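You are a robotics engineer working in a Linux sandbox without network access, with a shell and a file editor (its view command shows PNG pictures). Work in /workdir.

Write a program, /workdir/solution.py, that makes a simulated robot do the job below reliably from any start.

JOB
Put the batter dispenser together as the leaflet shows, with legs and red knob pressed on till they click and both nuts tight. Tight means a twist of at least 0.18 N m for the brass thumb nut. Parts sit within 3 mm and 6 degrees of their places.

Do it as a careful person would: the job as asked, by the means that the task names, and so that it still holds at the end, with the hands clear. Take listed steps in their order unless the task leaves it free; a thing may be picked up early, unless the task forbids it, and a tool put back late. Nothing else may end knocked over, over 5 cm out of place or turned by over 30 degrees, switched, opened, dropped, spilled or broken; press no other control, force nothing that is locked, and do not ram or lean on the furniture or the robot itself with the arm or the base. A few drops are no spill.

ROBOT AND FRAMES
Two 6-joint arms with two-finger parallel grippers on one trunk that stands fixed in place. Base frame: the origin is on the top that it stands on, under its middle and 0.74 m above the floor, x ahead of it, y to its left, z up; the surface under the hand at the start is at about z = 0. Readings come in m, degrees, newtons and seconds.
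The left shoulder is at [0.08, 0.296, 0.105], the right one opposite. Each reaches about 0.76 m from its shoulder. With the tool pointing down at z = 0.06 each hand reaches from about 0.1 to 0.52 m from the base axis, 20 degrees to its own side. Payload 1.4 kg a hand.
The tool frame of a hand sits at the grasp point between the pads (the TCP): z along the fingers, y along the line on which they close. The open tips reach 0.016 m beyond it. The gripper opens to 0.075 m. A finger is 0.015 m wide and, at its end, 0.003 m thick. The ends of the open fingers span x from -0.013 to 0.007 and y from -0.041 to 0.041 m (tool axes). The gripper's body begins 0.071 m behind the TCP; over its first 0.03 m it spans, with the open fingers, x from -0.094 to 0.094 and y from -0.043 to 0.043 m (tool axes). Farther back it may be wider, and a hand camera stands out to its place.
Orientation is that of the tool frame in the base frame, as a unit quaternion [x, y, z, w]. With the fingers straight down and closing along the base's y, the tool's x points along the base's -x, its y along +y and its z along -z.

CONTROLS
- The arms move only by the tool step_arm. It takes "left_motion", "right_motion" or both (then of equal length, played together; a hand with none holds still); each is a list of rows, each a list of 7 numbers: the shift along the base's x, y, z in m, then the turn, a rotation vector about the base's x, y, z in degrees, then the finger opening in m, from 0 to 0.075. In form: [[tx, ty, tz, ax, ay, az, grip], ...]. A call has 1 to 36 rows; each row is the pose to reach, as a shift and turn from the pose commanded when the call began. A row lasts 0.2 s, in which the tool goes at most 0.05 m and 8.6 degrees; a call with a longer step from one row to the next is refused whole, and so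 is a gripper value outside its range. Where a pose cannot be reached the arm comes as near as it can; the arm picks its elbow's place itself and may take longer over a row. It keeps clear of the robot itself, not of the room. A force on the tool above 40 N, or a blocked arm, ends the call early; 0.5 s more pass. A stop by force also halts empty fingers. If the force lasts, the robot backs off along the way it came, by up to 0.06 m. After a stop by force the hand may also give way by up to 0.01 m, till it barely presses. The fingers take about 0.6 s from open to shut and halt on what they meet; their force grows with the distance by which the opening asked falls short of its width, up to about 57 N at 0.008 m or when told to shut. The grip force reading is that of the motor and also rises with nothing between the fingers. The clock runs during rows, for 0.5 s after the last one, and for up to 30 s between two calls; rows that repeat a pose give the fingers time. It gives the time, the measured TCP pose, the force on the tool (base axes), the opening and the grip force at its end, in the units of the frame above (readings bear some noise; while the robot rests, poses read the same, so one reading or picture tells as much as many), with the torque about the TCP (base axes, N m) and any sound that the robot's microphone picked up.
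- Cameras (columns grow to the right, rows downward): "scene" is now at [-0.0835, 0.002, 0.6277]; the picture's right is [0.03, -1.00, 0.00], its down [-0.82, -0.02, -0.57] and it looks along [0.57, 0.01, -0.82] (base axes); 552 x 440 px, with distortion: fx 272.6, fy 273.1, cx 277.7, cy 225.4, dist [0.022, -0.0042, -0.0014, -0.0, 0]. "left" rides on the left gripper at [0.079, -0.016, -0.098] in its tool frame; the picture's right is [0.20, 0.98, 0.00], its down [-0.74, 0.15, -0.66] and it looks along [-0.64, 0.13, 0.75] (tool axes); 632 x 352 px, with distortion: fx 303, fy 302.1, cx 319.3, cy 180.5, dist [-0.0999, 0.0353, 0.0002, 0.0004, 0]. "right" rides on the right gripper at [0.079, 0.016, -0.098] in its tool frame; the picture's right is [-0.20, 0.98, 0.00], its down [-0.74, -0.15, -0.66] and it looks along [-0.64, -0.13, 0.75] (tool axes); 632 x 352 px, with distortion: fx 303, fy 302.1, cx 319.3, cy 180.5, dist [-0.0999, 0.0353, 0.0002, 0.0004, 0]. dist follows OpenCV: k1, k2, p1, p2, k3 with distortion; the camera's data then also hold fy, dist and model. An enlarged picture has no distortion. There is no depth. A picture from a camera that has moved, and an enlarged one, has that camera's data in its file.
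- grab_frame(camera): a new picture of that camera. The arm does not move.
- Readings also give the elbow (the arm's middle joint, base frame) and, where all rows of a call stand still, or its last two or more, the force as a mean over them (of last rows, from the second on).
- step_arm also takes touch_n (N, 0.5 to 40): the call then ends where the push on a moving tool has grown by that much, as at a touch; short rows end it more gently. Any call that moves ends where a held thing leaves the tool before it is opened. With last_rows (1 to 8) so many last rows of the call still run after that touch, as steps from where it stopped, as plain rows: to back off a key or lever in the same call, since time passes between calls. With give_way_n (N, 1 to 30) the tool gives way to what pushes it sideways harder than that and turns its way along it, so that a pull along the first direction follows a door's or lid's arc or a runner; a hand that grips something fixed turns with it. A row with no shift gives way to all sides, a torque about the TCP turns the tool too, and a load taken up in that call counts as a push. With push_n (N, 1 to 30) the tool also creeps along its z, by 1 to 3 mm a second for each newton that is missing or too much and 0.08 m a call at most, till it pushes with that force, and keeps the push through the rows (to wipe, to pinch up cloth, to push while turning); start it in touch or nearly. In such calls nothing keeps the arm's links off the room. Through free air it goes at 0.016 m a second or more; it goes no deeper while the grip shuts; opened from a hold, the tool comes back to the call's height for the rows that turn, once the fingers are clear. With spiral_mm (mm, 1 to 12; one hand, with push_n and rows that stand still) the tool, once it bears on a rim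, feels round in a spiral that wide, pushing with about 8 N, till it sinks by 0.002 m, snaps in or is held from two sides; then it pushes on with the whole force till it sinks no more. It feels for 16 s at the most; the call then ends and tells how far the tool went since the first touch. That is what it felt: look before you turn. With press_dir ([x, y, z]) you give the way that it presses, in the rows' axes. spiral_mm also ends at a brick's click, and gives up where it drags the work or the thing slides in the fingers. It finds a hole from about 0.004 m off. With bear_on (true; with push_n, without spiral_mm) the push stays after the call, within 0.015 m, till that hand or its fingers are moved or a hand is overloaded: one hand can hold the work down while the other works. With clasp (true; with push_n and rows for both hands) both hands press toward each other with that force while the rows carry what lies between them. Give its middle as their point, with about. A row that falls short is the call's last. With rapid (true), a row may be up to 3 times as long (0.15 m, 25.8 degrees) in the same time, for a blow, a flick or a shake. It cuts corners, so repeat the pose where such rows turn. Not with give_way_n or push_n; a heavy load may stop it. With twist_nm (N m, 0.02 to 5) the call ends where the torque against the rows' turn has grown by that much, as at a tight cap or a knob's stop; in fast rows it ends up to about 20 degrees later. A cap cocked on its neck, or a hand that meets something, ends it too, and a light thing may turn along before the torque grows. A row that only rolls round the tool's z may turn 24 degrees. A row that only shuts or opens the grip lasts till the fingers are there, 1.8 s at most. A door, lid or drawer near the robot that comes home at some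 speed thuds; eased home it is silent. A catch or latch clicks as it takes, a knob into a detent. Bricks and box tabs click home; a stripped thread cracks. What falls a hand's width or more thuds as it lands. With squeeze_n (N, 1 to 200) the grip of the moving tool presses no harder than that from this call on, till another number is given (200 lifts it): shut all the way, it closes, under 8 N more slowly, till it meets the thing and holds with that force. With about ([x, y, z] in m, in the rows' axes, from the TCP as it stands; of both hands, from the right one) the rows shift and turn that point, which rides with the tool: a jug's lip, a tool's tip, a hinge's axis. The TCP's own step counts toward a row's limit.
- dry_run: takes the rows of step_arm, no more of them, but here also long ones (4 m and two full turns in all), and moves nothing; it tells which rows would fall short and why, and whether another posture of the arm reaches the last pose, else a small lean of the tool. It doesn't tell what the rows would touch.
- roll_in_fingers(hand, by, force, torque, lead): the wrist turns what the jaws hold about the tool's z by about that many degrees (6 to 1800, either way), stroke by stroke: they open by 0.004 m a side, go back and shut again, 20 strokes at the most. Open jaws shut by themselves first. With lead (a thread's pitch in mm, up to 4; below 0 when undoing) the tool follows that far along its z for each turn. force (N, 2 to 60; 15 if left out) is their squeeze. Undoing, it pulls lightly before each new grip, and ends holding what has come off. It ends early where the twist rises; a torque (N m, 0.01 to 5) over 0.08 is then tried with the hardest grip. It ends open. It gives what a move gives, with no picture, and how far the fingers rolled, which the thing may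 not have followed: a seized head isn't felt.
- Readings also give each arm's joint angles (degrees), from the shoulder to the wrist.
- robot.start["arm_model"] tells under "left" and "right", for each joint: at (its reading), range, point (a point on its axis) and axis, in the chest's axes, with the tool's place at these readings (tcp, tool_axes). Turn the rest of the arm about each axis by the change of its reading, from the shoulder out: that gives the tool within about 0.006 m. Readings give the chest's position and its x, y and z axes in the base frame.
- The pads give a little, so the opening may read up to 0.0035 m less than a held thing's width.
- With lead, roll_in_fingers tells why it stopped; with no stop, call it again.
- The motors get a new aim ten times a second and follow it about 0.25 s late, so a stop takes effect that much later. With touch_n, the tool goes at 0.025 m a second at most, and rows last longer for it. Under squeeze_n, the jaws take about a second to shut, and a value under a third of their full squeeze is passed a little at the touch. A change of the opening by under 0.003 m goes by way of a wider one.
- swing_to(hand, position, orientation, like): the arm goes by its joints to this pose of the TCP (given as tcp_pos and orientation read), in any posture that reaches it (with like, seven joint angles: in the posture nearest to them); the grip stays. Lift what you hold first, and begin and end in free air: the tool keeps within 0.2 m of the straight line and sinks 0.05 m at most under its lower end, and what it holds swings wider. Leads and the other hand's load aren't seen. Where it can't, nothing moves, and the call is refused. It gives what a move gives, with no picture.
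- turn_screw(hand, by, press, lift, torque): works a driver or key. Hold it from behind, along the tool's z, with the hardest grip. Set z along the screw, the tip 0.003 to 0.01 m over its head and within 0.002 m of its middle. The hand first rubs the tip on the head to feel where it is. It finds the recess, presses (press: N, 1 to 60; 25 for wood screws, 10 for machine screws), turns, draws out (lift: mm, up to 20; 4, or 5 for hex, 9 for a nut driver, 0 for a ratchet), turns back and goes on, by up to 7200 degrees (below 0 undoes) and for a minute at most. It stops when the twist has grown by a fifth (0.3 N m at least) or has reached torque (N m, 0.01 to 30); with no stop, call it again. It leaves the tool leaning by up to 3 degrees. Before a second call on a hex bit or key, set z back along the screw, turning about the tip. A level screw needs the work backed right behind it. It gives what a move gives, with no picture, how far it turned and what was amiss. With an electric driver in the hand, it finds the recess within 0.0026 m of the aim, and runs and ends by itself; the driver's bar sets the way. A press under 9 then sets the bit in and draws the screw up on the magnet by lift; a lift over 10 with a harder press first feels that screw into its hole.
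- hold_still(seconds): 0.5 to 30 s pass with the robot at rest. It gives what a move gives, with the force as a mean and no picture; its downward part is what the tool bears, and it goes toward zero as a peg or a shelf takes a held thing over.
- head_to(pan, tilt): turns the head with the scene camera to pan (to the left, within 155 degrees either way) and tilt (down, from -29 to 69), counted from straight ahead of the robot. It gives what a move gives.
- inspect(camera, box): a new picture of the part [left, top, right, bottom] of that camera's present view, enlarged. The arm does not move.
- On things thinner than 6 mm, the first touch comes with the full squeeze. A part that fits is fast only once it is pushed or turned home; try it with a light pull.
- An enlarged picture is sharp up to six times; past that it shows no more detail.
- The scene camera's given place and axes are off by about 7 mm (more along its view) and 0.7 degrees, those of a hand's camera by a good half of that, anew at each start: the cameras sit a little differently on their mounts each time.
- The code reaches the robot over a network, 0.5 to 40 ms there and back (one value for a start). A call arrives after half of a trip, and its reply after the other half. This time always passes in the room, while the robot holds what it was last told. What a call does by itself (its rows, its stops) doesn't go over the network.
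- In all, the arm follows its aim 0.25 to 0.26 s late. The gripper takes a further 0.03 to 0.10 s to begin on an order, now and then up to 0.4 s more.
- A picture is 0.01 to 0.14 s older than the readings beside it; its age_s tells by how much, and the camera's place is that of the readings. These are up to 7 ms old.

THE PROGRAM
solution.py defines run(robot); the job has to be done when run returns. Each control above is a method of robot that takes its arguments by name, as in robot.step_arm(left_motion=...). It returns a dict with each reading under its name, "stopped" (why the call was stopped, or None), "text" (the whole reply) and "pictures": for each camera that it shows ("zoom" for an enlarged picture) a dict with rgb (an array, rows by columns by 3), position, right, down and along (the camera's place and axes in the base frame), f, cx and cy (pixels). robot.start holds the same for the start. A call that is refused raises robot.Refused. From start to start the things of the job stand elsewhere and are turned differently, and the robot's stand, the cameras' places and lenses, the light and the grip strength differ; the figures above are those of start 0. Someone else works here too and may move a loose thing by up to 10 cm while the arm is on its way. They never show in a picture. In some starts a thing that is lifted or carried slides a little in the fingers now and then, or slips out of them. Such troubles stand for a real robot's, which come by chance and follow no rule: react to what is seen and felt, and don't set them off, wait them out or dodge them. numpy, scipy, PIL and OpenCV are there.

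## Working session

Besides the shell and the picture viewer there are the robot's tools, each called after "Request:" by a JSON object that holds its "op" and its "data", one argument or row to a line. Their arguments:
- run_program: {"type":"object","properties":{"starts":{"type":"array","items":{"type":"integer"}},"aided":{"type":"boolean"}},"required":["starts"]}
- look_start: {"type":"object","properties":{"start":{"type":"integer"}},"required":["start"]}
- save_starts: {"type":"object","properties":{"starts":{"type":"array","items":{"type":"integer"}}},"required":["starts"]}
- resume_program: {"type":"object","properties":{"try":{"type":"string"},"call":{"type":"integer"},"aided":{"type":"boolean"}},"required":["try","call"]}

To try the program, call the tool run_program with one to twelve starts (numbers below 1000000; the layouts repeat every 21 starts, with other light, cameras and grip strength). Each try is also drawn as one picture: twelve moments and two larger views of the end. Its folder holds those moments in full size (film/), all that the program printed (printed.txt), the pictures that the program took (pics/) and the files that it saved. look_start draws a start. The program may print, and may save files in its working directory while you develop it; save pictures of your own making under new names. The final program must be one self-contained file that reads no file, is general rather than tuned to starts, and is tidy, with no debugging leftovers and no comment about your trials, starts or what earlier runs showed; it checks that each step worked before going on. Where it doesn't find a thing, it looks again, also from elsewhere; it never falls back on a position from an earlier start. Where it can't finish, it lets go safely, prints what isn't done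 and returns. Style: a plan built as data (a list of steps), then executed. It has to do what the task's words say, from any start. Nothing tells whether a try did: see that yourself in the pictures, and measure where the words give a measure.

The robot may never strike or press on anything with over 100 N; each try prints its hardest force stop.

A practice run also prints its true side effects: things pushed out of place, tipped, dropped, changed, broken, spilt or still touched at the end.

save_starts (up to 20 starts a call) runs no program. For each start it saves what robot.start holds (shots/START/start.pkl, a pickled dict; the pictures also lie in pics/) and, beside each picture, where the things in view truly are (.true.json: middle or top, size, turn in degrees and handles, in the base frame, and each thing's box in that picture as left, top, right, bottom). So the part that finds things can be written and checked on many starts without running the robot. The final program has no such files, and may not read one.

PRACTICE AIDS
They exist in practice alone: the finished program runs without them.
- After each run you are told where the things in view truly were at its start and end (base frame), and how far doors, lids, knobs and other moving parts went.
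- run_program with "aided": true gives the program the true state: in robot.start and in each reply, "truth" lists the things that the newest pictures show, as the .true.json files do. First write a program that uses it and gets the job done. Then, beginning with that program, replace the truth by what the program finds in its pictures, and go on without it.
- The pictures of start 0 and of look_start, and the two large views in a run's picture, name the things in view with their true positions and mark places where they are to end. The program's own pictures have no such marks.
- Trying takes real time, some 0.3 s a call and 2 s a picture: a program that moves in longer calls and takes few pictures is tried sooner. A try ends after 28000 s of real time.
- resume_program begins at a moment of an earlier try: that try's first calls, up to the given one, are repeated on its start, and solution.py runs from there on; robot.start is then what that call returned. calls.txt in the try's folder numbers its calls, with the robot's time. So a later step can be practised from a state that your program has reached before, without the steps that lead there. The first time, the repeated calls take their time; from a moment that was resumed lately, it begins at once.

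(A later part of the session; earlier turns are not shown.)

```bash
cd /workdir && cat src/70_survey.py src/75_calibrate.py src/78_measure.py
```

```text
# ---------------------------------------------------------------- finding things

# Colours as bounds on brightness, red over green and green over blue (logarithms, less the table's).
COLOURS = {
    "red": ((-9, 0.4, -9), (9, 9, 9)),
    "brass": ((-9, -0.05, 0.3), (9, 0.35, 9)),
    "teal": ((-9, -9, -9), (9, -0.4, 9)),
    "grey": ((-0.65, -0.3, -0.5), (9, -0.075, -0.1)),
    "dark": ((-9, -0.3, -9), (-0.6, 0.2, 0.25)),
}
# How a thing shows from above: a band of colour round a short line, at some height (millimetres).
Mark = namedtuple("Mark", "colour height line inner outer turns width")
MARKS = {
    "base": Mark("grey", 10, 0, 0, 85, ROUND, 250),
    "block": Mark("red", 27, 0, 0, 9, ROUND, 360),
    "rest": Mark("teal", 25, 0, 0, 40, (0,), 260),
    "ring": Mark("dark", 8, 0, 52, 63, ROUND, 200),
    "cup": Mark("grey", 20, 0, 0, 28, (0,), 100),
    "bar": Mark("dark", 7, 62, 0, 10, (-7, 0, 7), 190),
    "nut": Mark("brass", 9, 0, 0, 12, (0,), 70),
    "knob": Mark("red", 14, 0, 0, 14, (0,), 70),
}
CELL = 2.5 * MM
GRID = np.stack(np.meshgrid(np.arange(-0.04, 0.72, CELL), np.arange(-0.8, 0.8, CELL), indexing="ij"), axis=2)
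LEGS_IN_BLOCK = [pose([x * MM, 0, 10 * MM]) for x in BLOCK_HOLES[:3]]
PLUNGER_IN_BLOCK = pose([BLOCK_HOLES[3] * MM, 0, 4 * MM])
COUNT = {"leg": 3, "nut": 2}
ON_TABLE = doubt((15, 15, 5), (0.5, 0.5, 8))
NOOKS = np.array(list(product(np.arange(0.02, 0.65, 0.025), np.arange(-0.7, 0.71, 0.025), [0.01])))
SEEN, FOUND = 0.36, 0.42


def from_above(view, height):
    """The view's colours on the level grid at a height; NaN where the view doesn't reach."""
    c = apply(inv(view.T), np.dstack([GRID, np.full(GRID.shape[:2], height)]))
    uv = np.where(c[..., 2:] > 0.02, view.pixel(c), -9).astype(np.float32)
    r, g, b = cv2.split(np.log(view.rgb.astype(np.float32) + 8))
    return cv2.remap(np.dstack([(r + g + b) / 3, r - g, g - b]), uv[..., 0], uv[..., 1], cv2.INTER_LINEAR,
                     borderValue=(np.nan,) * 3)


def bare_table(view, blockers):
    """The table's colour, from the free spots nearest to its middle; None if the view shows too few."""
    points = np.pad(GRID[::8, ::8].reshape(-1, 2), ((0, 0), (0, 1)), constant_values=MM)
    colours, away = from_above(view, 0)[::8, ::8].reshape(-1, 3), points - [0.32, 0, 0]
    free = ~np.isnan(colours[:, 0]) & (abs(away) < [0.3, 0.65, 1]).all(1)
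    for s in blockers:
        free[free] = ~s.hides(points[free], view.T[:3, 3])
    nearest = np.argsort(norm(away[free], axis=1))[:free.sum() // 2]
    return np.median(colours[free][nearest], axis=0) if len(nearest) > 15 else None


def likeness(view, mark, bare):
    """How much each cell of the grid looks like the middle of a mark, and at which turn."""
    colours = from_above(view, mark.height * MM) - bare
    low, high = COLOURS[mark.colour]
    mask = ((colours > low) & (colours < high)).all(2).astype(np.float32)
    ticks = np.arange(-50, 51) * CELL / MM
    turns, maps = range(0, 180, 10) if mark.line else (0,), []
    for turn in turns:
        x, y = np.moveaxis(np.stack(np.meshgrid(ticks, ticks, indexing="ij"), axis=2) @ rz(turn)[:2, :2], 2, 0)
        d = np.hypot((abs(x) - mark.line).clip(0), y)
        out = np.maximum(d - mark.outer, mark.inner - d)
        band, flank = out <= 0, (out > 5 + mark.outer / 6) & (out < 18 + mark.outer / 6)
        maps.append(cv2.filter2D(mask, -1, band / band.sum() - flank / flank.sum()))
    return np.max(maps, axis=0), np.array(turns)[np.argmax(maps, axis=0)]


def surroundings(view, bare):
    """How much of what lies round each cell of the grid is bare table."""
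    return cv2.blur((abs(from_above(view, 0) - bare) < (0.45, 0.12, 0.15)).all(2).astype(np.float32), (81, 81))


def hidden(point, eye, blockers):
    return any(s.hides(np.array([point]), eye)[0] for s in blockers)


def shown(view, points, blockers, far):
    """Which of the points lie in plain view, with some room round them, no farther off than `far`."""
    eye, c = view.T[:3, 3], apply(inv(view.T), points)
    uv = view.pixel(c)
    plain = (c[:, 2] > 0.02) & (norm(c, axis=1) < far) & (uv > 20).all(1) & (uv < view.size - 20).all(1)
    for s, turn in product(blockers, (0, 120, 240)):
        plain[plain] = ~s.hides(points[plain] + 0.012 * rz(turn)[0], eye)
    return plain


def find_turned(view, solids, guesses, cover, reach, blockers):
    """Finds something that may be turned any way: first its place, then, from there, its turn again.
    Returns None if it is not there, or too much of it is hidden to tell."""
    sight = view.locate(solids, guesses, cover, reach, blockers, tries=5)
    if len(guesses) == len(ROUND) and sight.score > 0.25:
        sight = view.best_turn(solids, sight, cover, blockers)
    shown, whole = (len(view.outline(solids, sight.T, b).point) for b in (blockers, ()))
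    return sight if sight.score > FOUND and shown > 0.45 * whole else None


class Survey:
    """Keeps the table's list of things up to date."""

    def __init__(self, table):
        self.table, self.head = table, table.rig.head

    def missing(self, kinds):
        return [kind for kind in kinds if sum(t.sure for t in self.table.all(kind)) < COUNT.get(kind, 1)]

    def glance(self):
        self.sweep(self.head, self.head.turn(0))

    def update(self, wanted):
        """Looks over the table, and with the hands' cameras too while some of the wanted things are missing."""
        table = self.table
        ready = [arm for arm in table.rig.arms if arm.records]
        for arm in ready:
            if self.missing(wanted):
                self.sweep(arm, arm.whole())
        if ready and not self.missing(wanted):
            return
        for arm in table.rig.arms:
            table.park(arm)
        nooks = unseen = NOOKS[gaps(np.pad(NOOKS, ((0, 0), (0, 1))), table.blockers(self.head)) > 0.015]
        for pan in (0, 35, -35):
            view = self.head.turn(pan)
            self.sweep(self.head, view)
            if not self.missing([*MARKS, *wanted]):
                return
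            unseen = unseen[~shown(view, unseen, table.blockers(self.head), 1.2)]
        for points, arm in product((unseen, nooks), ready[::-1]):
            self.search(arm, points[points[:, 1] * arm.side > -0.05], wanted)

    def search(self, arm, points, wanted):
        """Takes a hand's camera round until it has seen the points of the table, the largest patches first."""
        table = self.table
        while len(points) and self.missing(wanted):
            apart = norm(points[:, None] - points, axis=2)
            i = (apart < 0.12).sum(1).argmax()
            point, points = points[i], points[apart[i] > 0.04]
            found = viewpoints(arm, point, (0, 40, -40, 80, -80, 120, -120), (0, 35, -35), (0.4, 0.3, 0.23))
            q = next((q for q in found if has_view(table, arm, q, point)), None)
            if q is not None:
                table.go(arm, q)
                view = arm.whole()
                self.sweep(arm, view)
                points = points[~shown(view, points, table.blockers(arm), 0.55)]
        table.park(arm)

    def sweep(self, camera, view):
        """Notes which things have left their places in this view, and looks for those that are missing."""
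        table = self.table
        bare = bare_table(view, table.blockers(camera))
        for kind, mark in MARKS.items():
            standing = [t for t in table.all(kind, False) if t.sure and all(t is not a.held for a in table.rig.arms)]
            if bare is None or not (standing and camera is self.head or self.missing([kind])):
                continue
            like, turns = likeness(view, mark, bare)
            for thing in standing if camera is self.head else ():
                self.confirm(view, thing, like)
            blockers = table.blockers(camera)
            likely = (like > 0.22) & (surroundings(view, bare) > 0.15)
            peaks = np.argwhere(likely & (like >= cv2.dilate(like, np.ones((13, 13), np.uint8))))
            spots = [(np.r_[GRID[i, j], mark.height * MM], turns[i, j])
                     for i, j in sorted(peaks, key=lambda p: -like[p[0], p[1]])[:40]]
            for point, turn in [s for s in spots if not hidden(s[0], view.T[:3, 3], blockers)][:6]:
                if self.missing([kind]) and all(norm(t.T[:2, 3] - point[:2]) > 0.02 for t in table.all(kind) if t.sure):
                    self.examine(camera, kind, point, turn)

    def confirm(self, view, thing, like):
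        """Notes that a loose thing has gone if its mark is plainly missing from its place."""
        table = self.table
        group = table.group(thing)
        if thing.T[2, 3] > 0.005 or thing.kind == "block" and not any(t.kind == "plunger" for t in group):
            return
        point = (thing.T @ PLUNGER_IN_BLOCK if thing.kind == "block" else thing.T)[:3, 3] + 0.02 * UP
        uv = view.pixel(apply(inv(view.T), point))
        blockers = table.blockers(self.head, group)
        sides = [point + MARKS[thing.kind].outer * MM * rz(a)[0] for a in (0, 90, 180, 270)]
        if (uv < 10).any() or (uv > view.size - 10).any() or any(hidden(p, view.T[:3, 3], blockers) for p in sides):
            return
        near = norm(GRID - point[:2], axis=2) < (0.06 if thing.kind == "rest" else 0.012)
        if near.any() and like[near].max() < 0.2:
            table.miss(thing)

    def examine(self, camera, kind, point, turn):
        """Takes a close look at a spot and lists the thing if it is there."""
        table, mark = self.table, MARKS[kind]
        view = camera.look(point, mark.width * MM)
        gone = sorted((t for t in table.all(kind) if not t.sure), key=lambda t: norm(t.T[:3, 3] - point))
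        group = table.group(gone[0]) if gone else [Thing(kind, pose(), kind == "base")]
        thing, origin = group[0], pose([-BLOCK_HOLES[3] * MM * (kind == "block"), 0, 0])
        solids = [s.moved(inv(thing.T)) for t in group if t.kind != "funnel" or t.fitted for s in t.solids()]
        laden = kind == "rest" and (len(group) > 1 or not table.all("funnel"))
        if kind == "block" and not gone:
            solids += moved(SHAPES["plunger"], PLUNGER_IN_BLOCK)
        elif laden:
            solids += SHAPES["funnel"][:1]
        guesses = turned(pose(point * [1, 1, 0], rz(turn)), mark.turns)
        reach = 0.012 + mark.outer * MM * (1 if kind == "rest" else 0.15)
        sight = find_turned(view, moved(solids, origin), guesses, ON_TABLE, reach, table.blockers(camera))
        if not sight:
            return
        move = view.floor(sight.T) @ origin @ inv(thing.T)
        for t in group:
            t.T, t.sure = move @ t.T, True
        if not gone:
            table.things.append(thing)
        if kind == "base" and not gone:
            self.level_head(view, sight, thing.T)
        elif kind == "block" and not gone:
            table.things += [Thing("plunger", thing.T @ PLUNGER_IN_BLOCK)]
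            table.things += [Thing("leg", thing.T @ T) for T in LEGS_IN_BLOCK]
            self.find_leaflet()
        elif laden:
            self.find_funnel(camera, thing)

    def level_head(self, view, sight, T):
        """Corrects the scene camera's pose so that the base stands level on the table."""
        cover = carried(doubt((5, 5, 7), 0.5), inv(sight.T) @ view.T)
        free = doubt((100, 100, 0.3), (0.05, 0.05, 10))
        gain = cover @ np.linalg.inv(cover + free + np.linalg.inv(sight.info) * 4)
        step = sight.T @ twist(gain @ untwist(inv(sight.T) @ T)) @ inv(sight.T)
        self.head.error = inv(self.head.given) @ step @ view.T
        self.table.all("base")[0].T = pose((step @ sight.T)[:3, 3] * [1, 1, 0], T[:3, :3])

    def find_funnel(self, camera, rest):
        """Finds which way the funnel is turned on its rest."""
        table = self.table
        view = camera.look(rest.T[:3, 3] + 0.09 * UP, 0.3)
        cover = doubt(5, (1, 1, 8))
        blockers = table.blockers(camera, table.all("funnel"))
        sight = find_turned(view, SHAPES["funnel"], turned(rest.T, ROUND), cover, 0.006, blockers)
        if sight:
            table.things = [t for t in table.things if t.kind != "funnel"]
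            table.things.append(Thing("funnel", pose(rest.T[:3, 3], rz(heading(sight.T[:3, 0])))))
        else:
            table.miss(rest)

    def find_leaflet(self):
        """The leaflet stands somewhere behind the block, facing the robot."""
        table = self.table
        behind = table.all("block")[0].T[:3, 3] + [0.18, 0.07, 0]
        view = self.head.look(behind + 0.1 * UP, 0.8)
        guesses = [pose(behind + [0, y, 0], rz(-90 + turn)) for y in (-0.1, 0, 0.1) for turn in (-5, 0, 5)]
        sight = view.locate(SHAPES["leaflet"], guesses, doubt((60, 60, 5), (0.5, 0.5, 5)), 0.07, tries=6)
        if sight.score > SEEN:
            table.things = [t for t in table.things if t.kind != "leaflet"] + [Thing("leaflet", view.floor(sight.T))]


# ---------------------------------------------------------------- getting ready

def rise(arm, top=0.235):
    """Lifts the hand straight up from where it stands, leaning it outward as far as the wrist needs."""
    T, qs, tilt = arm.tool(), [], 0
    out = rz(heading(T[:3, 3] - shoulder(arm.side)))
    for z in np.arange(T[2, 3], top, 0.008):
        for tilt in np.arange(tilt, 60, 0.5):
            q = arm.solve(pose([T[0, 3], T[1, 3], z], out @ ry(-tilt) @ out.T @ T[:3, :3]))
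            if slack(q) > min(4, slack(arm.q()) - 0.1):
                qs.append(q)
                break
    if qs:
        arm.follow(qs, 0.5)


def viewpoints(arm, point, swings, rolls=(0,), distances=(0.23, 0.28, 0.34, 0.42)):
    """Joint readings from which the hand camera looks past the fingertips at a point."""
    out, ray = heading(point - shoulder(arm.side)), unit([-0.45, 0.1 * arm.side, 0.89])
    for roll, swing, tilt, distance in product(rolls, swings, (8, 20, 32, 44), distances):
        R = tool_pose(point, out + swing, tilt)[:3, :3] @ Rotation.from_rotvec(roll * ray, degrees=True).as_matrix()
        q = arm.solve(pose(point - R @ (arm.mount[:3, 3] + distance * ray), R))
        if slack(q) > 8:
            yield q


def has_view(table, arm, q, point, others=(None,)):
    """Whether an arm is in the clear at q and sees a point, wherever the other arm is."""
    other = table.rig.other(arm)
    blockers, eye = table.solids([other.held]) + FEET + other.blockers(arm), (arm.frames(q)[3] @ arm.mount)[:3, 3]
    return arm.trust(q) > 0.5 and not hidden(point + 0.02 * unit(eye - point), eye, blockers) \
        and all(table.clearance(arm, [q], OPEN, other=other)[0][0] > 0.05 for other in others)


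def unlike(found, count):
    """Some of the joint readings, as unlike each other as can be."""
    chosen = found[:1]
    while len(chosen) < min(count, len(found)):
        chosen.append(max(found, key=lambda q: norm(q - np.array(chosen), axis=1).min()))
    return chosen[:1] + sorted(chosen[1:], key=lambda q: q[4])


def find_fingers(arm):
    """Finds how the camera sits on the hand from where it sees the fingers."""
    given, cover, shots = inv(arm.given_mount), carried(doubt((2.5, 2.5, 6), 0.25), arm.given_mount), []
    for opening in (0.03, OPEN):
        arm.jaws(opening)
        view = arm.look(apply(arm.tool(), [0, 0, -0.006]), 0.06)
        view.T = pose()
        shots.append((view, fingers(arm.value("gripper_width"))))
    first = [view.locate(solids, view.depths(given, 0.006), cover, 0.012, tries=6) for view, solids in shots]
    start = max(first, key=lambda s: s.score).T
    sights = [view.refine(solids, start, given, cover) for view, solids in shots]
    found = min(s.score for s in sights) > 0.42
    if found:
        arm.mount = inv(fuse(given, cover, sights))
    return found


def calibrate(table, arm):
    """Learns an arm's error from views of the base."""
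    base = table.all("base")[0]
    middle, mounted = apply(base.T, [0, 0.01, 0.01]), False
    arm.records, arm.error, over = [], np.zeros(9), middle + 0.02 * UP
    found = [q for q in viewpoints(arm, over, (0, 20, -20, 40, -40), distances=(0.23, 0.28, 0.34))
             if has_view(table, arm, q, over)]
    for q in unlike(found, 7):
        table.go(arm, q)
        mounted = mounted or find_fingers(arm)
        view = arm.look(middle, 0.3 if len(arm.records) < 2 else 0.22)
        wide = 1 / (1 + len(arm.records))
        cover = carried(doubt(3 + 20 * wide, 0.5 + 4 * wide), inv(base.T) @ view.T)
        rolls = (0, -4, 4) if wide > 0.4 else (0,)
        guesses = [view.T @ pose(R=rz(roll)) @ inv(view.T) @ base.T for roll in rolls]
        sight = view.locate(SHAPES["base"], guesses, cover, 0.01 + 0.06 * wide, table.blockers(arm, [base]), 5)
        if sight.score > 0.45:
            arm.learn(sight, base.T)
    table.park(arm)
    view = table.rig.head.look(middle, 0.25)
    sight = view.locate(SHAPES["base"], [base.T], ON_TABLE, 0.012, table.blockers(table.rig.head, [base]))
    if sight.score < SEEN or norm(between(base.T, view.floor(sight.T)) / [7 * MM, 7 * MM, 1, 1, 1, 3]) > 1:
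        arm.records = []
        raise table.miss(base)
    if not mounted or len(arm.records) < 3:
        arm.records = []
        raise Setback(f"the {arm.name} hand's camera doesn't find its fingers and the base")


# ---------------------------------------------------------------- measuring at close range

FAINT = 0.3
Look = namedtuple("Look", "camera view blur")


def post_watcher(table, arm, point, poses):
    """Sends the other arm to where its camera sees a point from the side while this one works there."""
    watcher, others = table.rig.other(arm), [arm.solve(T) for T in poses]
    across = np.cross(unit(point - arm.pose()[:3, 3]), UP)

    def worth(q):
        ray = point - (watcher.frames(q)[3] @ watcher.mount)[:3, 3]
        return abs(unit(ray) @ unit(across)) - norm(ray) - abs(unit(ray)[2] + 0.5)

    found = sorted(viewpoints(watcher, point, range(-90, 91, 15), (0, 35, -35, 70, -70)), key=worth, reverse=True)
    for q in found[:200]:
        if has_view(table, watcher, q, point, others):
            table.go(watcher, q)
            return [watcher]
    return []


def anchored(table, cameras, anchors, point, width):
    """Views whose poses are corrected by where they show the anchors, with the doubt left in each."""
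    solids, looks = [s for t in anchors for s in t.solids()], []
    play = 0.7 if anchors[0].fitted else 10
    for camera in cameras:
        view, fixed = camera.look(point, width), camera is table.rig.head
        cover = doubt(2, 0.25, view.T[:3, 3]) if fixed else doubt(3, 0.7, view.T[:3, 3])
        cover = cover + doubt((play, play, 0.7), (0.3, 0.3, 1), anchors[0].T[:3, 3])
        sight = view.locate(solids, [pose()], cover, 0.014 + 2 * play * MM, table.blockers(camera, anchors))
        if sight.score > SEEN:
            view.T = inv(sight.T) @ view.T
            if not fixed:
                camera.local = inv(sight.T) @ camera.local
            blur = np.linalg.inv(np.linalg.inv(cover) + sight.info) + doubt(0.4 if fixed else 0.25, 0.15, point)
            looks.append(Look(camera, view, blur))
    if not looks:
        raise table.miss(anchors[0])
    return looks


def triangulate(table, thing, looks, cover, holder=None):
    """Finds a thing in several views. The holder's own view tells how it sits in the fingers, the
    others also where the hand is. Returns both corrections, and the best score among the views."""
    T, x, best = thing.T, np.zeros(12), 0
    stray = next((look.blur for look in looks if look.camera is holder), doubt(3, 0.7, T[:3, 3]))
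    cover = block_diag(carried(stray, inv(T)) * bool(holder), cover)
    for camera, view, blur in looks:
        H = np.c_[np.eye(6) * (camera is not holder), np.eye(6)]
        guess = T @ twist(H @ x)
        spread = H @ cover @ H.T + (doubt(0.25, 0.2) if camera is holder else carried(blur, inv(T)))
        guesses = turned(guess, (0, -3, 3) if thing.kind in ("ring", "funnel") else (0,))
        sight = view.locate(SHAPES[thing.kind], guesses, 2 * spread + doubt(0.5, 0.3), 0.015,
                            table.blockers(camera, [thing]))
        if merit_of(sight, guess, 2 * spread + doubt(0.5, 0.3)) > FAINT:
            gain = cover @ H.T @ blurred(sight.info, spread)
            x, cover = x + gain @ untwist(inv(guess) @ sight.T), cover - gain @ H @ cover
            best = max(best, sight.score)
    return twist(x[:6]), twist(x[6:]), best


def measure(table, arm, looks):
    """Finds where the held part is against the anchors."""
    part = arm.held
    part.T = T = arm.tool() @ arm.grip
    play = carried(doubt((2.5, 0.8, 2.5), (0.7, 3.5, 0.7)), inv(arm.grip)) + doubt(0, (0, 0, 1.5))
    stray, slid, score = triangulate(table, part, looks, play, arm)
    arm.local, arm.grip = T @ stray @ inv(T) @ arm.local, arm.grip @ slid
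    part.T = arm.tool() @ arm.grip
    return score > 0


def find_standing(table, thing, looks):
    """Where a thing that stands free is against the anchors, or None if it is not seen."""
    _, off, score = triangulate(table, thing, looks, doubt(1.5, 1.5))
    return thing.T @ off if score else None
```

```bash
cd /workdir && cat src/80_skills.py
```

```text
# ---------------------------------------------------------------- taking and leaving parts

ROUND_PARTS = ("cup", "leg", "plunger", "nut", "knob")
VIEW_WIDTH = {"cup": 0.09, "leg": 0.2, "ring": 0.16, "funnel": 0.2, "plunger": 0.2, "bar": 0.13, "nut": 0.05,
              "knob": 0.05}
ROCKING = [(5, 0), (8, 0), (5, -6), (5, 6), (6, -12), (6, 12), (12, 0)]  # newtons, degrees


def spot(table, arm, thing, point, mm):
    """Finds a thing with the hand's camera, some `mm` from where it is thought to be."""
    view = arm.look(point, VIEW_WIDTH[thing.kind] + 4 * mm * MM)
    group = [thing] if thing.fitted else table.group(thing)
    solids = [s.moved(inv(thing.T)) for t in group for s in t.solids()]
    round_, first = len(group) == 1 and thing.kind in ROUND_PARTS, mm > 5
    cover = doubt((mm, mm, min(0.6 * mm, 6)), (0.5, 0.5, 0.1 if round_ else min(mm / 2, 5)))
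    guesses = turned(thing.T, (0, -8, 8, -16, 16) if first and thing.kind not in ROUND_PARTS else (0,))
    blockers = table.blockers(arm, group)
    sight = view.locate(solids, guesses, cover, 3 * mm * MM, blockers, 5)
    seen = sight.score > (0.47 if mm > 10 else FAINT)
    if first and thing.kind == "ring":
        sight = view.best_turn(solids, sight, cover, blockers)
        seen = sight.score > FOUND and abs(between(thing.T, sight.T)[5]) < 25
    if seen:
        level = thing.T if thing.fitted else shifted(thing.T, between(thing.T, sight.T) * [1, 1, 0, 0, 0, 1])
        arm.local, move = level @ inv(sight.T) @ arm.local, level @ inv(thing.T)
        for t in group:
            t.T = move @ t.T
    return seen


def holds(arm, kind):
    width = arm.value("gripper_width")
    return abs(width - HANDLING[kind].width) < 0.004 and width > 0.0012


def backed(T, distance):
    return T @ pose(-distance * UP)


def hover(table, arm, thing, grasp):
    """Takes the open hand to where it has a grasp straight ahead."""
    arm.opening, far = HANDLING[thing.kind].opening, 0.045
    while far < 0.13:
        q = arm.solve(backed(thing.T @ grasp, far + 0.015))
        if slack(q) < 5 or table.clearance(arm, [q], arm.opening, [thing])[0][0] < 0.012:
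            break
        far += 0.015
    table.reach(arm, backed(thing.T @ grasp, far))


def close_in(table, arm, thing, grasp, passed=False):
    """Brings the open fingers round a thing by sight. Of a rod, little may show from afar; of a bar
    that is `passed` end on, little from near."""
    needed = (1, 2) if thing.kind in ("leg", "plunger") else (0,) if passed else (0, 1, 2)
    stages = (((7, 18), (0.04,)), ((5,), (0.02, 0.008)), ((2,), (0.003, 0)), ((1.5,), ()))
    for stage, (spreads, backs) in enumerate(stages):
        seen = thing.sure and any(spot(table, arm, thing, (thing.T @ grasp)[:3, 3], mm) for mm in spreads)
        if not thing.sure or stage in needed and not seen:
            raise table.miss(thing)
        for back in backs:
            arm.shift(backed(thing.T @ grasp, back))
    arm.settle(thing.T @ grasp)


def grip(table, arm, thing, grasp):
    arm.jaws(0.0)
    if not holds(arm, thing.kind):
        let_go(arm, thing.kind)
        raise table.miss(thing)
    off = untwist(inv(arm.tool()) @ thing.T @ grasp)
    arm.held, arm.grip = thing, twist(off * [1, 0, 1, 0, 1, 0]) @ inv(grasp)


def take_over(table, giver, hold):
    """Takes a part out of the other hand."""
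    thing, grasp = giver.held, pose(R=rz(hold.turns[0])) @ hold.grasp
    thing.T, giver.held = giver.tool() @ giver.grip, None
    try:
        hover(table, hold.arm, thing, grasp)
        close_in(table, hold.arm, thing, grasp, passed=True)
        grip(table, hold.arm, thing, grasp)
    except Setback:
        giver.held, thing.sure = thing, True
        table.park(hold.arm)
        raise
    let_go(giver, thing.kind)


def let_go(arm, kind):
    arm.jaws(HANDLING[kind].opening)
    arm.held = None
    arm.shift(arm.tool() @ BACK_OFF)


def release(arm):
    arm.held.T = arm.tool() @ arm.grip
    let_go(arm, arm.held.kind)


def height(arm, goal):
    return (arm.tool() @ arm.grip)[2, 3] - goal[2, 3]


def line_up(table, arm, goal, entry, look):
    """Brings the held part down until it is about to enter its place, measuring on the way."""
    for clear in ((0.02, 0.012, 0.008), (0.004, 0.002)):
        if height(arm, goal) < entry + 0.012 and clear[-1] > 0.005:
            continue
        if not measure(table, arm, look()):
            raise Setback(f"the {arm.held.kind} is not seen in the hand")
        for gap in clear:
            if height(arm, goal) > entry + gap or gap < 0.01:
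                arm.shift(raised(goal, entry + gap) @ inv(arm.grip))
    for _ in range(3):
        off = between(arm.tool() @ arm.grip, goal)
        if norm(off[:2]) > 0.8 * MM:
            arm.shift(raised(goal, height(arm, goal)) @ inv(arm.grip))


def enter(arm, goal, entry):
    """Lowers the held part lightly into the mouth of its place. If it lands on the rim instead, it
    rubs round in growing circles. Tells whether it has dropped in."""
    low = raised(arm.aimed(), entry - 0.006 - height(arm, goal))
    arm.glide(low, 0.1)
    landed = arm.tool()
    for radius in (1.8 * MM, 3 * MM, 4.2 * MM):
        if height(arm, goal) < entry - 0.003:
            break
        circle = [pose(radius * rz(a)[:, 0]) @ low for a in range(0, 391, 30)] + [low] * 2
        arm.send([chain(arm.side, arm.solve(T))[3] for T in circle])
    found = between(landed, arm.tool())[:3] * [1, 1, 0]
    if norm(found) > MM:
        arm.glide(pose(found) @ low)
    return height(arm, goal) < entry - 0.003


def press(arm, goal, seat):
    """Lowers the held part home. While it has not come there, it is pressed harder and rocked about
    its foot, since it may sit askew in the fingers."""
    def home(within):
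        return arm.rig.clicked() if seat.clicks else height(arm, goal) < within

    end, foot = raised(arm.aimed(), -height(arm, goal)), pose(goal[:3, 3])
    for beyond in seat.pushes:
        if not home(1.2 * MM):
            arm.glide(raised(end, -beyond * MM), 0.1)
    for force, angle in ROCKING if seat.clicks else ():
        if not home(0) and height(arm, goal) > -0.005:
            arm.bear(shifted(foot, np.r_[0, 0, -0.003, angle * end[:3, 1]]) @ inv(foot) @ end, force)
    return home(3.5 * MM)


def relax(arm):
    """Takes the push off the tool."""
    arm.glide(arm.tool())


def withdraw(arm, goal, clear):
    """Lifts the held part straight up until it is `clear` over its goal."""
    relax(arm)
    arm.shift(raised(arm.tool(), max(clear - height(arm, goal), 0)))


def lay_down(arm, spot):
    """Lowers the held part until the table bears it, at a spot or just as it hangs, and lets go."""
    thing, T = arm.held, arm.tool() @ arm.grip
    if spot is None:
        spot = raised(T, -apply(T, skin(thing.kind))[:, 2].min())
    arm.glide(shifted(arm.aimed(), between(arm.tool(), raised(spot, -0.012) @ inv(arm.grip))), 0.1)
    relax(arm)
    release(arm)
    thing.T = pose(thing.T[:3, 3] * [1, 1, 0] + spot[2, 3] * UP, align(thing.T[:3, 2], spot[:3, 2]) @ thing.T[:3, :3])


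def misplaced(T, goal, margin):
    """Whether a part lies farther from its goal than `margin` times 3 mm or 6 degrees."""
    return norm(between(goal, T)[:3]) > margin * 3 * MM or lean(inv(goal) @ T) > margin * 6


def insert(table, arm, goal, seat, look):
    """Tries once to bring the held part home; tells whether it is there."""
    arm.rig.heard = ""
    for entry in seat.entries:
        line_up(table, arm, goal, entry, look)
        if not enter(arm, goal, entry):
            return False
    if not press(arm, goal, seat):
        return False
    relax(arm)
    if not seat.clicks:
        measure(table, arm, look())
    return seat.clicks or height(arm, goal) < 2.5 * MM and not misplaced(arm.held.T, goal, 2)


# ---------------------------------------------------------------- screwing a nut down

TIGHT = 0.3
THREAD = 6.2 * MM
MOST_TURNS = 10


def widest_swing(table, nut, seated):
    """The arm and grasp that can turn a nut farthest in one stroke, and the angle of that stroke."""
    options, grasps = [], HANDLING["nut"].grasps
    for arm in table.rig.arms:
        turns = heading(nut.T[:3, 3] - shoulder(arm.side)) + np.arange(90, -91, -6)
        ratings = [rate(table, arm, nut, Site(T, 0.004), grasps, turns) for T in (nut.T, seated)]
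        for grasp, merits in zip(grasps, np.min(ratings, axis=0)):
            for run in np.split(np.arange(len(turns)), np.flatnonzero(merits < 0.3)):
                run = turns[run[merits[run] >= 0.3]]
                if len(run) > 4:
                    options.append((arm, pose(R=rz(run[0])) @ grasp, run[0] - run[-1], tilt_of(grasp)))
    if not options:
        raise Setback("no room to turn the nut")
    return max(options, key=lambda o: o[2] - 1.5 * abs(o[3] - 42))[:3]


def screw_down(table, arm, nut, grasp, swing):
    """Turns a nut stroke by stroke, the tilted hand swinging round its axis, until two strokes in a
    row meet the twist of a tight nut. The fingers stand open round the nut before and after."""
    axis, drift = arm.aimed() @ inv(grasp), np.zeros(3)

    def stroke(first, last, **options):
        """Gripping, the hand follows the nut down; open, it keeps well above the bar."""
        shares = np.linspace(first, last, 2 + int(20 * abs(last - first)))
        heights = np.full(len(shares), -MM) if options else 3 * MM * np.minimum(4 * shares, 1)
        poses = [pose(k * drift + z * UP) @ axis @ pose(R=rz(-k * swing)) @ grasp for k, z in zip(shares, heights)]
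        return arm.follow([arm.solve(T) for T in poses], 0.8 if options else 1.0, **options)

    def offset():
        between_pads = pose((arm.tool() @ inv(grasp))[:3, 3])
        view = arm.look(between_pads[:3, 3] + 0.006 * UP, 0.06)
        sight = view.locate(SHAPES["nut"], view.depths(between_pads, 0.005), doubt(3, 0.3), 0.01,
                            table.blockers(arm, [nut]), 5)
        if sight.score < FAINT:
            raise Setback("the nut is not between the fingers")
        return sight.T[:3, 3] - between_pads[:3, 3]

    stroke(0, 1)
    far = offset() + 3 * MM * UP
    stroke(1, 0)
    drift = far - offset()
    torques, tight = [], 0
    for _ in range(int(MOST_TURNS * 360 / swing)):
        off = offset()
        axis = pose(0.8 * off) @ axis
        if norm(off) > 1.2 * MM:
            stroke(0, 0)
        arm.jaws(0.0)
        if not holds(arm, "nut"):
            raise Setback("the fingers have missed the nut")
        stopped = stroke(0, 1, twist_nm=TIGHT)
        torques.append(arm.value("ft_torque")[2])
        tight = tight + 1 if stopped or torques[-1] - min(np.median(torques), 0.15) > TIGHT else 0
        share, now = 1, arm.aimed() @ inv(grasp)
        if stopped:
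            share = np.clip(-wrap(heading((inv(axis) @ now)[:3, 0])) / swing, 0, 1)
            axis = pose(now[:3, 3] - share * drift + MM * UP, axis[:3, :3])
        arm.jaws(HANDLING["nut"].opening)
        if tight == 2:
            return
        stroke(share, 0)
    raise Setback("the nut doesn't get tight")
```

```bash
cd /workdir && cat src/90_plan.py
```

```text
# ---------------------------------------------------------------- the job

# Where the parts belong, in the base's frame (millimetres, and a turn).
PLACES = {
    "base": [(0, 0, 0, 0)], "cup": [(0, 0, 10.4, 0)], "leg": [(*s, 12, 0) for s in SOCKETS],
    "ring": [(0, 0, 129.3, 0)], "funnel": [(0, 0, 66.3, 0)], "plunger": [(0, 0, 71.6, 0)],
    "bar": [(0, 0, 181.3, 90)], "nut": [(*s, 191.4 + THREAD / MM, 0) for s in STUDS], "knob": [(0, 0, 209.6, 0)],
}
# How a part is set in: what it sits on, the heights over its place at which it meets that and from
# which it is lowered, the things to aim by, the width and height of the view that shows them, how
# many millimetres beyond its place the soft arm aims, push by push, and whether it clicks.
Seat = namedtuple("Seat", "on entries drop anchors width lift pushes clicks")
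LIGHT, FIRM = (2, 8), (3, 10)
SEATS = {
    "cup": Seat("base", (0.005,), 0.03, ("base",), 0.17, 0.005, LIGHT, False),
    "leg": Seat("base", (0.012,), 0.038, ("base", "cup"), 0.15, 0.022, FIRM, True),
    "ring": Seat("base", (0.012,), 0.035, ("base", "cup", "leg"), 0.24, -0.018, LIGHT, False),
    "funnel": Seat("ring", (0.015,), 0.085, ("ring",), 0.22, 0.085, LIGHT, False),
    "plunger": Seat("funnel", (0.018,), 0.125, ("funnel",), 0.2, 0.11, LIGHT, False),
    "bar": Seat("funnel", (0.038, 0.023), 0.056, ("funnel", "plunger"), 0.17, 0.018, LIGHT, False),
    "nut": Seat("funnel", (0.0057,), 0.026, ("funnel", "plunger", "bar"), 0.1, -0.002, (1,), False),
    "knob": Seat("plunger", (0.01,), 0.03, ("funnel", "plunger", "bar", "nut"), 0.14, 0.0, FIRM, True),
}
STANDS = {
    "funnel": Seat("rest", (0.015,), 0.09, ("rest",), 0.22, 0.085, LIGHT, False),
    "leg": Seat("block", (0.012,), 0.038, ("block",), 0.25, 0.012, LIGHT, False),
    "plunger": Seat("block", (0.018,), 0.042, ("block",), 0.25, 0.018, LIGHT, False),
}
# Poses on a stand in which a part can be left for a while; small parts can be gripped more aslant from there.
PERCHES = {"funnel": turned(pose(), range(0, 360, 15)), "leg": LEGS_IN_BLOCK, "plunger": [PLUNGER_IN_BLOCK],
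           **dict.fromkeys(("nut", "knob"), [pose([x, 0, 0.022]) for x in (-0.048, 0, 0.048)])}
FREE_SPOTS = list(product(np.arange(0.14, 0.56, 0.05), np.arange(-0.24, 0.25, 0.06)))
MEETINGS = [pose(p, rz(yaw)) for p in product((0.24, 0.32, 0.4), (-0.16, -0.08, 0, 0.08, 0.16), (0.13, 0.19, 0.25))
            for yaw in (70, 90, 110)]
GOOD_HOLD = 0.3


def places(kind):
    return [pose(np.array(p[:3]) * MM, rz(p[3])) for p in PLACES[kind]]


def upright(T):
    return pose(T[:3, 3], rz(heading(T[:3, 0])))


class Job:
    def __init__(self, robot):
        self.rig = Rig(robot)
        self.table = Table(self.rig)
        self.survey = Survey(self.table)
        self.noted = set()

    def count(self, what):
        """How many there are by now of what a step of the plan brings about."""
        if what == "calibrated arm":
            return sum(bool(arm.records) for arm in self.rig.arms)
        if what == "tight nut":
            return sum(nut.tight for nut in self.table.all("nut", True))
        return len(self.table.all(what, True)) + (what in self.noted)

    def holder(self):
        return next((arm for arm in self.rig.arms if arm.held), None)

    def know(self, *kinds):
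        """Makes sure that the base and a loose thing of each of the kinds are where the table has them."""
        def lacking():
            return self.survey.missing(["base"]) + [k for k in kinds if not self.loose(k)]

        for arm in self.rig.arms:
            arm.local = pose()
        self.survey.glance()
        if lacking():
            self.survey.update(["base", *kinds])
        if lacking():
            raise Setback(f"can't find the {lacking()[0]}")

    def loose(self, kind):
        return [t for t in self.table.all(kind, False) if t.sure]

    def goals(self, kind):
        """The places that are still open for a part; of a leg's, the one farthest from the block."""
        table, on = self.table, SEATS[kind].on
        under = table.all(on, True)[0].T @ inv(places(on)[0])
        goals = [upright(under @ T) for T in places(kind)]
        goals = [g for g in goals if all(norm(g[:3, 3] - t.T[:3, 3]) > 0.03 for t in table.all(kind, True))]
        if kind == "leg":
            start = shoulder(np.sign(table.all("block")[0].T[1, 3]))
            return [max(goals, key=lambda g: norm(g[:3, 3] - start))]
        return goals

    def built(self):
        """The dispenser as it will stand, up to the plunger."""
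        base = self.table.all("base")[0].T
        return [Thing(kind, base @ T, True) for kind in ("leg", "ring", "funnel", "plunger") for T in places(kind)]

    def roomy(self, thing, poses, others):
        """The poses, at most 30, in which a part has most room."""
        points = np.array([apply(T, skin(thing.kind)) for T in poses])
        room = gaps(np.pad(points, ((0, 0), (0, 0), (0, 1))), others + FEET).min(1)
        order = np.argsort(-room - self.table.random.uniform(0, 0.01, len(room)))
        return [poses[i] for i in order if room[i] > 0.02][:30]

    def spots(self, thing):
        """Poses in which a part can be left for a while, on the table and on its stand."""
        table, found = self.table, []
        if thing.kind not in STANDS:
            yaws = (0,) if thing.kind in ROUND_PARTS else (0, 45, 90, 135)
            others = table.solids([thing]) + [s for t in self.built() for s in t.solids()]
            found += self.roomy(thing, [pose([x, y, 0], rz(yaw)) for x, y in FREE_SPOTS for yaw in yaws], others)
        for stand in table.all(RIDES_ON.get(thing.kind, "block")) if thing.kind in PERCHES else ():
            found += self.roomy(thing, [stand.T @ T for T in PERCHES[thing.kind]], table.solids([thing, stand]))
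        return found

    @contextmanager
    def foreseeing(self):
        """For the time being, the table holds the dispenser as it will stand."""
        now, built = self.table.things, self.built()
        self.table.things = [t for t in now if all(t.kind != part.kind for part in built)] + built
        yield
        self.table.things = now

    def hold_for(self, thing, start, goal=None, drop=None):
        sites = [Site(start, HANDLING[thing.kind].lift)]
        if goal is not None:
            sites.append(Site(goal, drop or SEATS[thing.kind].drop))
        return best_hold(self.table, thing, sites, self.rig.arms)

    def choose(self, kind):
        """The part, hold and goal that serve best for the next part of a kind."""
        options = [(thing, self.hold_for(thing, thing.T, goal), goal)
                   for goal in self.goals(kind) for thing in self.loose(kind)]
        return max(options, key=lambda o: o[1].merit)

    def reachable(self, arm, poses, drop):
        """The one of some poses, turned as suits best, to which the part can be taken as it is held."""
        turns = HANDLING[arm.held.kind].turns
        merits = np.array([rate(self.table, arm, arm.held, Site(T, drop), [inv(arm.grip)], turns)[0] for T in poses])
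        if len(poses) and merits.max() > 0:
            i, j = np.unravel_index(merits.argmax(), merits.shape)
            return poses[i] @ pose(R=rz(turns[j]))
        return None

    def fetch(self, thing, hold):
        table, arm = self.table, hold.arm
        grasp = pose(R=rz(hold.turns[0])) @ hold.grasp
        table.park(self.rig.other(arm))
        hover(table, arm, thing, grasp)
        self.survey.glance()
        close_in(table, arm, thing, grasp)
        grip(table, arm, thing, grasp)
        arm.shift(raised(arm.tool(), HANDLING[thing.kind].lift + 0.006))

    def views(self, cameras, goal, seat):
        anchors = [t for kind in seat.anchors for t in self.table.all(kind, kind not in RIDES_ON.values())]
        return anchored(self.table, cameras, anchors, goal[:3, 3] + UP * seat.lift, seat.width)

    def watch(self, arm, goal, seat, poses):
        """Posts the other arm beside a goal; returns a function that takes anchored views of the goal."""
        watcher = post_watcher(self.table, arm, goal[:3, 3] + UP * (seat.lift + 0.006), poses)
        return lambda: self.views([*watcher, arm, self.rig.head], goal, seat)

    def set_in(self, arm, goal, seat):
        """Carries the held part to its goal, sets it in by sight, and measures where it has come to rest."""
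        table, thing, end = self.table, arm.held, goal @ inv(arm.grip)
        table.reach(arm, raised(end, seat.drop))
        look = self.watch(arm, goal, seat, [arm.tool(), end, end @ BACK_OFF])
        try:
            for _ in range(4):
                if insert(table, arm, goal, seat, look):
                    break
                withdraw(arm, goal, seat.entries[0] + 0.016)
            else:
                raise Setback(f"the {thing.kind} doesn't go home")
        except Setback:
            withdraw(arm, goal, seat.drop)
            raise
        release(arm)
        thing.T, thing.fitted = goal, seat is SEATS[thing.kind]
        found = goal if seat.clicks else find_standing(table, thing, look())
        if found is None:
            thing.fitted = thing.sure = False
            raise Setback(f"the {thing.kind} has not stayed in its place")
        if misplaced(found, goal, 1.5):
            thing.T, thing.fitted = found, False
            raise Setback(f"the {thing.kind} doesn't sit right")
        if thing.kind in ("cup", "ring", "funnel"):
            thing.T = found

    def set_aside(self, arm, spots=None):
        """Leaves the held part on its stand or on the table."""
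        thing, stand = arm.held, STANDS.get(arm.held.kind)
        if stand:
            self.know(stand.on)
        spot = self.reachable(arm, spots or self.spots(thing), stand.drop if stand else 0.025)
        if spot is None:
            raise Setback(f"no room to put the {thing.kind} down")
        if stand:
            self.set_in(arm, spot, stand)
            self.table.miss(thing)
        else:
            self.table.reach(arm, raised(spot, 0.025) @ inv(arm.grip))
            lay_down(arm, spot)

    def put_by(self, thing, onward):
        """Moves a part to a spot that suits what comes next, as rated by `onward`; tells whether there is one."""
        lift, options = HANDLING[thing.kind].lift, []
        for spot in self.spots(thing):
            merit = onward(spot)
            if merit > 0:
                hold = self.hold_for(thing, thing.T, spot, lift)
                options.append((min(hold.merit, merit), hold, spot))
                if options[-1][0] > 0.6:
                    break
        merit, hold, spot = max(options, key=lambda o: o[0], default=(0, None, None))
        if merit > 0:
            self.fetch(thing, hold)
            if thing.kind in STANDS:
                spot = min(self.spots(thing), key=lambda T: norm(T - spot), default=spot)
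            self.set_aside(hold.arm, [spot])
        return merit > 0

    def hand_over(self, bar, goal):
        """Gets the bar into a hand that leans farther than it could over the table, by way of the other hand."""
        table, end = self.table, Site(goal, SEATS["bar"].drop)
        taker = best_hold(table, bar, [end], self.rig.arms, TAKING).arm or self.rig.arms[0]
        giver = self.rig.other(taker)

        def giving(*poses):
            return best_hold(table, bar, [Site(T, 0.02) for T in poses], [giver], GIVING)

        def taking(T):
            return best_hold(table, bar, [Site(T, 0.02), end], [taker], TAKING)

        meeting = max(self.roomy(bar, MEETINGS, table.solids([bar])),
                      key=lambda T: min(giving(T).merit, taking(T).merit))
        if taking(meeting).arm and giving(bar.T, meeting).merit < GOOD_HOLD:
            self.put_by(bar, lambda T: giving(T, meeting).merit)
        hold = giving(bar.T, meeting)
        if not hold.arm or not taking(meeting).arm:
            raise Setback("no way to carry the bar")
        self.fetch(bar, hold)
        table.reach(giver, meeting @ pose(R=rz(hold.turns[1])) @ hold.grasp)
        hold = taking(giver.tool() @ giver.grip)
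        if not hold.arm:
            raise Setback("no way to take the bar over")
        take_over(table, giver, hold)
        table.park(giver)

    def recover(self):
        """After a setback, notes what has left the fingers."""
        arm = self.holder()
        if arm and not holds(arm, arm.held.kind):
            arm.held.sure, arm.held = False, None

    def give_up(self):
        """Puts down what is held and takes the hands away, as far as that can be done."""
        for way in (self.set_aside, self.set_aside, lambda arm: lay_down(arm, None)):
            with suppress(Setback):
                self.recover()
                if self.holder():
                    way(self.holder())
        for arm in self.rig.arms:
            with suppress(Setback):
                self.table.park(arm)

    # ---- the steps of the plan

    def get_ready(self, _):
        if not self.table.things:
            for arm in self.rig.arms:
                rise(arm)
        self.survey.update(["base"])
        self.know()
        for arm in self.rig.arms:
            if not arm.records:
                calibrate(self.table, arm)

    def make_room(self, what):
        """Moves small parts that could not be taken up once the dispenser stands beside them."""
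        if self.holder():
            self.set_aside(self.holder())
        for kind in ("bar", "nut", "knob"):
            if self.survey.missing([kind]):
                self.survey.update([kind])
            for thing in self.loose(kind):
                def later(T):
                    with self.foreseeing():
                        return self.hold_for(thing, T).merit

                if later(thing.T) < min(0.8, self.hold_for(thing, thing.T).merit - 0.2):
                    self.put_by(thing, later)
        self.noted.add(what)

    def fit(self, kind):
        """Fetches a part, by way of a spot where it is gripped anew if need be, and sets it in."""
        if not self.holder():
            self.know(kind)
            thing, hold, goal = self.choose(kind)
            if hold.merit < GOOD_HOLD and self.put_by(thing, lambda T: self.hold_for(thing, T, goal).merit):
                self.know(kind)
                thing, hold, goal = self.choose(kind)
            if hold.merit < GOOD_HOLD and kind == "bar":
                self.hand_over(thing, goal)
            elif hold.arm:
                self.fetch(thing, hold)
            else:
                raise Setback(f"no way to carry the {kind}")
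        arm = self.holder()
        self.know()
        goal = self.reachable(arm, self.goals(kind), SEATS[kind].drop) if arm.held.kind == kind else None
        if goal is None:
            self.set_aside(arm)
            raise Setback(f"the {kind} has to be gripped anew")
        self.set_in(arm, goal, SEATS[kind])

    def tighten(self, _):
        """Screws down the nut that sits loose on its stud, and checks that it has come down on the bar."""
        table = self.table
        self.know()
        nut = next(t for t in table.all("nut", True) if not t.tight)
        nut.T, top = pose(nut.T[:3, 3]), table.all("bar")[0].T[2, 3] + 0.01
        arm, grasp, swing = widest_swing(table, nut, pose(np.r_[nut.T[:2, 3], top]))
        table.park(self.rig.other(arm))
        hover(table, arm, nut, grasp)
        if find_standing(table, nut, self.views([arm, self.rig.head], nut.T, SEATS["nut"])) is None:
            nut.fitted = nut.sure = False
            raise Setback("the nut has left its stud")
        close_in(table, arm, nut, grasp)
        try:
            screw_down(table, arm, nut, grasp, swing)
        finally:
            let_go(arm, "nut")
        seated = pose(np.r_[nut.T[:2, 3], top])
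        nut.T = raised(seated, 1.5 * MM)
        found = find_standing(table, nut, self.watch(arm, nut.T, SEATS["nut"], [arm.tool()])())
        if found is None or misplaced(found, seated, 0.8):
            nut.T[2, 3] = (nut.T if found is None else found)[2, 3]
            raise Setback("the nut has not come down on the bar")
        nut.T, nut.tight = seated, True

    def stand_back(self, what):
        for arm in self.rig.arms:
            self.table.park(arm)
        self.noted.add(what)


# A step is done once there are `count` of `what`.
Step = namedtuple("Step", "title action what count")
PLAN = [
    Step("find the base and calibrate the arms", Job.get_ready, "calibrated arm", 2),
    Step("set the cup into its seat", Job.fit, "cup", 1),
    Step("clear the room round the base", Job.make_room, "room", 1),
    *[Step(f"press in leg {n}", Job.fit, "leg", n) for n in (1, 2, 3)],
    Step("lay the ring on the legs", Job.fit, "ring", 1),
    Step("hang the funnel in the ring", Job.fit, "funnel", 1),
    Step("stand the plunger in the funnel", Job.fit, "plunger", 1),
    Step("lay the bar over plunger and studs", Job.fit, "bar", 1),
    Step("set nut 1 on its stud", Job.fit, "nut", 1),
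    Step("tighten nut 1", Job.tighten, "tight nut", 1),
    Step("set nut 2 on its stud", Job.fit, "nut", 2),
    Step("tighten nut 2", Job.tighten, "tight nut", 2),
    Step("press on the knob", Job.fit, "knob", 1),
    Step("take the hands away", Job.stand_back, "hands clear", 1),
]
ATTEMPTS = 6


def run(robot):
    """Takes the first step that is not done, again and again; after a setback it looks and tries anew."""
    job, attempts = Job(robot), Counter()
    while left := [step for step in PLAN if job.count(step.what) < step.count]:
        step = left[0]
        attempts[step] += 1
        if attempts[step] > ATTEMPTS:
            job.give_up()
            print("Not done:", "; ".join(step.title for step in left))
            return
        try:
            step.action(job, step.what)
        except Setback as setback:
            print(f"{step.title}: {setback}")
            job.recover()
    print("The dispenser is assembled.")
```

```bash
cd /workdir && cat dev/ed.py dev/plansim.py dev/replay.py dev/full.py && ls runs/038_start89/ov | head -5 && grep -n "MISS\|SETBACK" runs/038_start89/log.txt
```

```text
def sub(f,a,b,n=1):
    import glob
    f=glob.glob('/workdir/src/'+f+'*')[0] if '/' not in f else '/workdir/'+f
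    s=open(f).read(); assert a in s,(f,a); open(f,'w').write(s.replace(a,b,n))
def swap(f,first,last,new):
    """replace from `first` up to (not including) `last`"""
    import glob
    f=glob.glob('/workdir/src/'+f+'*')[0] if '/' not in f else '/workdir/'+f
    s=open(f).read(); i=s.index(first); j=s.index(last,i+1) if last else len(s); open(f,'w').write(s[:i]+new+s[j:])
# plansim.py [route] layout[:dyaw[:dx:dy]] ... : the plan without a robot or pictures
from u import *
import core,io,contextlib
LAY=pickle.load(open('/workdir/dev/layouts.pkl','rb'))
ROUTE='route' in sys.argv
EV=[]
class Robot:
    class Refused(Exception): pass
    def __init__(s): s.start=pickle.load(open('/workdir/shots/0/start.pkl','rb'))
def send(arm,poses,openings=None,**k):
    for T in poses:
        if slack(joints(arm.side,T))<-.5: arm.barred.append(joints(arm.side,T)); raise Setback('limit')
    arm.read=arm.aim=poses[-1]
    if openings is not None: arm.opening=openings[-1]
    arm.rig.heard+='snap'; return False
Arm.send=send
if not ROUTE:
    Table.route=lambda s,arm,goal:[goal]
    Arm.follow=lambda arm,qs,*a,**k: (_ for _ in ()).throw(Setback('nan')) if np.isnan(qs).any() else send(arm,[chain(arm.side,qs[-1])[3]])
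    core.post_watcher=lambda *a:[]
core.spot=lambda *a:True; core.holds=lambda *a:True; core.anchored=lambda *a:[]
def meas(t,arm,l): arm.held.T=arm.tool()@arm.grip; return True
core.measure=meas; core.find_standing=lambda t,th,l:th.T
def sure(s,*a):
    for t in s.table.things: t.sure=True
Survey.glance=sure; Survey.update=sure
core.screw_down=lambda t,arm,nut,g,sw: EV.append(f'sw{arm.name[0]}{sw:.0f}') if sw<70 else 0
def press(arm,goal,seat): arm.glide(goal@inv(arm.grip)); return True
core.press=press
_fetch=Job.fetch
def fetch(j,th,h): EV.append(f"{th.kind[:3]}:{h.arm.name[0]}{tilt_of(h.grasp):.0f}"+(f"({h.merit:.1f})" if h.merit<.6 else '')) if (h.merit<.6 or PB) else 0; _fetch(j,th,h)
Job.fetch=fetch; PB=0
_pb=Job.put_by
def pb(j,th,*a):
    global PB; PB=1; r=_pb(j,th,*a); PB=0; EV.append(('^' if th.kind in('nut','knob') and th.T[2,3]>.01 else '>') if r else f'{th.kind[:3]}X'); return r
Job.put_by=pb
_to=core.take_over
def to(t,g,h): EV.append(f"HO:{h.arm.name[0]}{tilt_of(h.grasp):.0f}({h.merit:.1f})"); _to(t,g,h)
core.take_over=to
def carry_out(job,step):
    for _ in range(ATTEMPTS):
        if job.count(step.what)<step.count:
            try: step.action(job,step.what)
            except Setback as e: print(f'{step.title}: {e}'); job.recover()
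    return job.count(step.what)>=step.count
def make(spec):
    n,dy,dx,dyy=(list(map(float,spec.split(':')))+[0]*3)[:4]
    job=Job(Robot()); tb=job.table; tb.things=[Thing(k,T,k=='base') for k,T in LAY[int(n)]]
    b=tb.all('base')[0]; b.T=pose([dx,dyy,0])@b.T@pose([0,.01,0],rz(dy))@pose([0,-.01,0])
    for a in job.rig.arms: a.read=a.aim=chain(a.side,parked(a))[3]; a.records=[1]
    return job
if __name__=='__main__':
  for spec in [a for a in sys.argv[1:] if a!='route']:
    job=make(spec); EV.clear(); t0=time.time(); res='ok'; out=io.StringIO()
    with contextlib.redirect_stdout(out):
        for i,step in enumerate(PLAN):
            if not carry_out(job,step): res=f'FAIL{i}'; break
    msgs=sorted({l.split(': ')[-1][:40] for l in out.getvalue().splitlines()})
    print(spec,res,' '.join(EV[:14]),msgs or '',f'{time.time()-t0:.0f}s',flush=True)
from u import *
# replay.py RUNGLOB [n...] : refit saved locate calls, report changes
def load(f):
    png,T,fo,c,solids,guesses,cover,reach,blockers,tries,s=pickle.load(open(f,'rb'))
    return View(dict(rgb=cv2.imdecode(png,1),f=fo,cx=c[0],cy=c[1]),T),solids,guesses,cover,reach,blockers,tries,s
if __name__=='__main__':
  for d in sorted(glob.glob('/workdir/runs/'+sys.argv[1]+'*')):
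    out=[]
    for f in sorted(glob.glob(d+'/ov/*.pkl')):
        n=int(f[-7:-4])
        if sys.argv[2:] and str(n) not in sys.argv[2:]: continue
        v,solids,g,cover,reach,b,tries,s=load(f); r=v.locate(solids,g,cover,reach,b,tries)
        c=pose(np.mean([x.centre for x in solids],0)); dd=between(s.T@c,r.T@c)
        out.append(f"{n}:{s.score:.2f}>{r.score:.2f}({norm(dd[:3])*1e3:.1f})") if norm(dd[:3])>.0007 or abs(s.score-r.score)>.03 else 0
    print(d[-12:],' '.join(out))
def run(robot):
    play(Job(robot))
001.jpg
001.pkl
002.jpg
002.pkl
003.jpg
85:[105 157s] MISS leg
86:[105 157s] SETBACK the leg is not where it was
93:[113 171s] MISS leg
94:[113 171s] SETBACK the leg is not where it was
101:[121 186s] MISS leg
102:[121 186s] SETBACK the leg is not where it was
```

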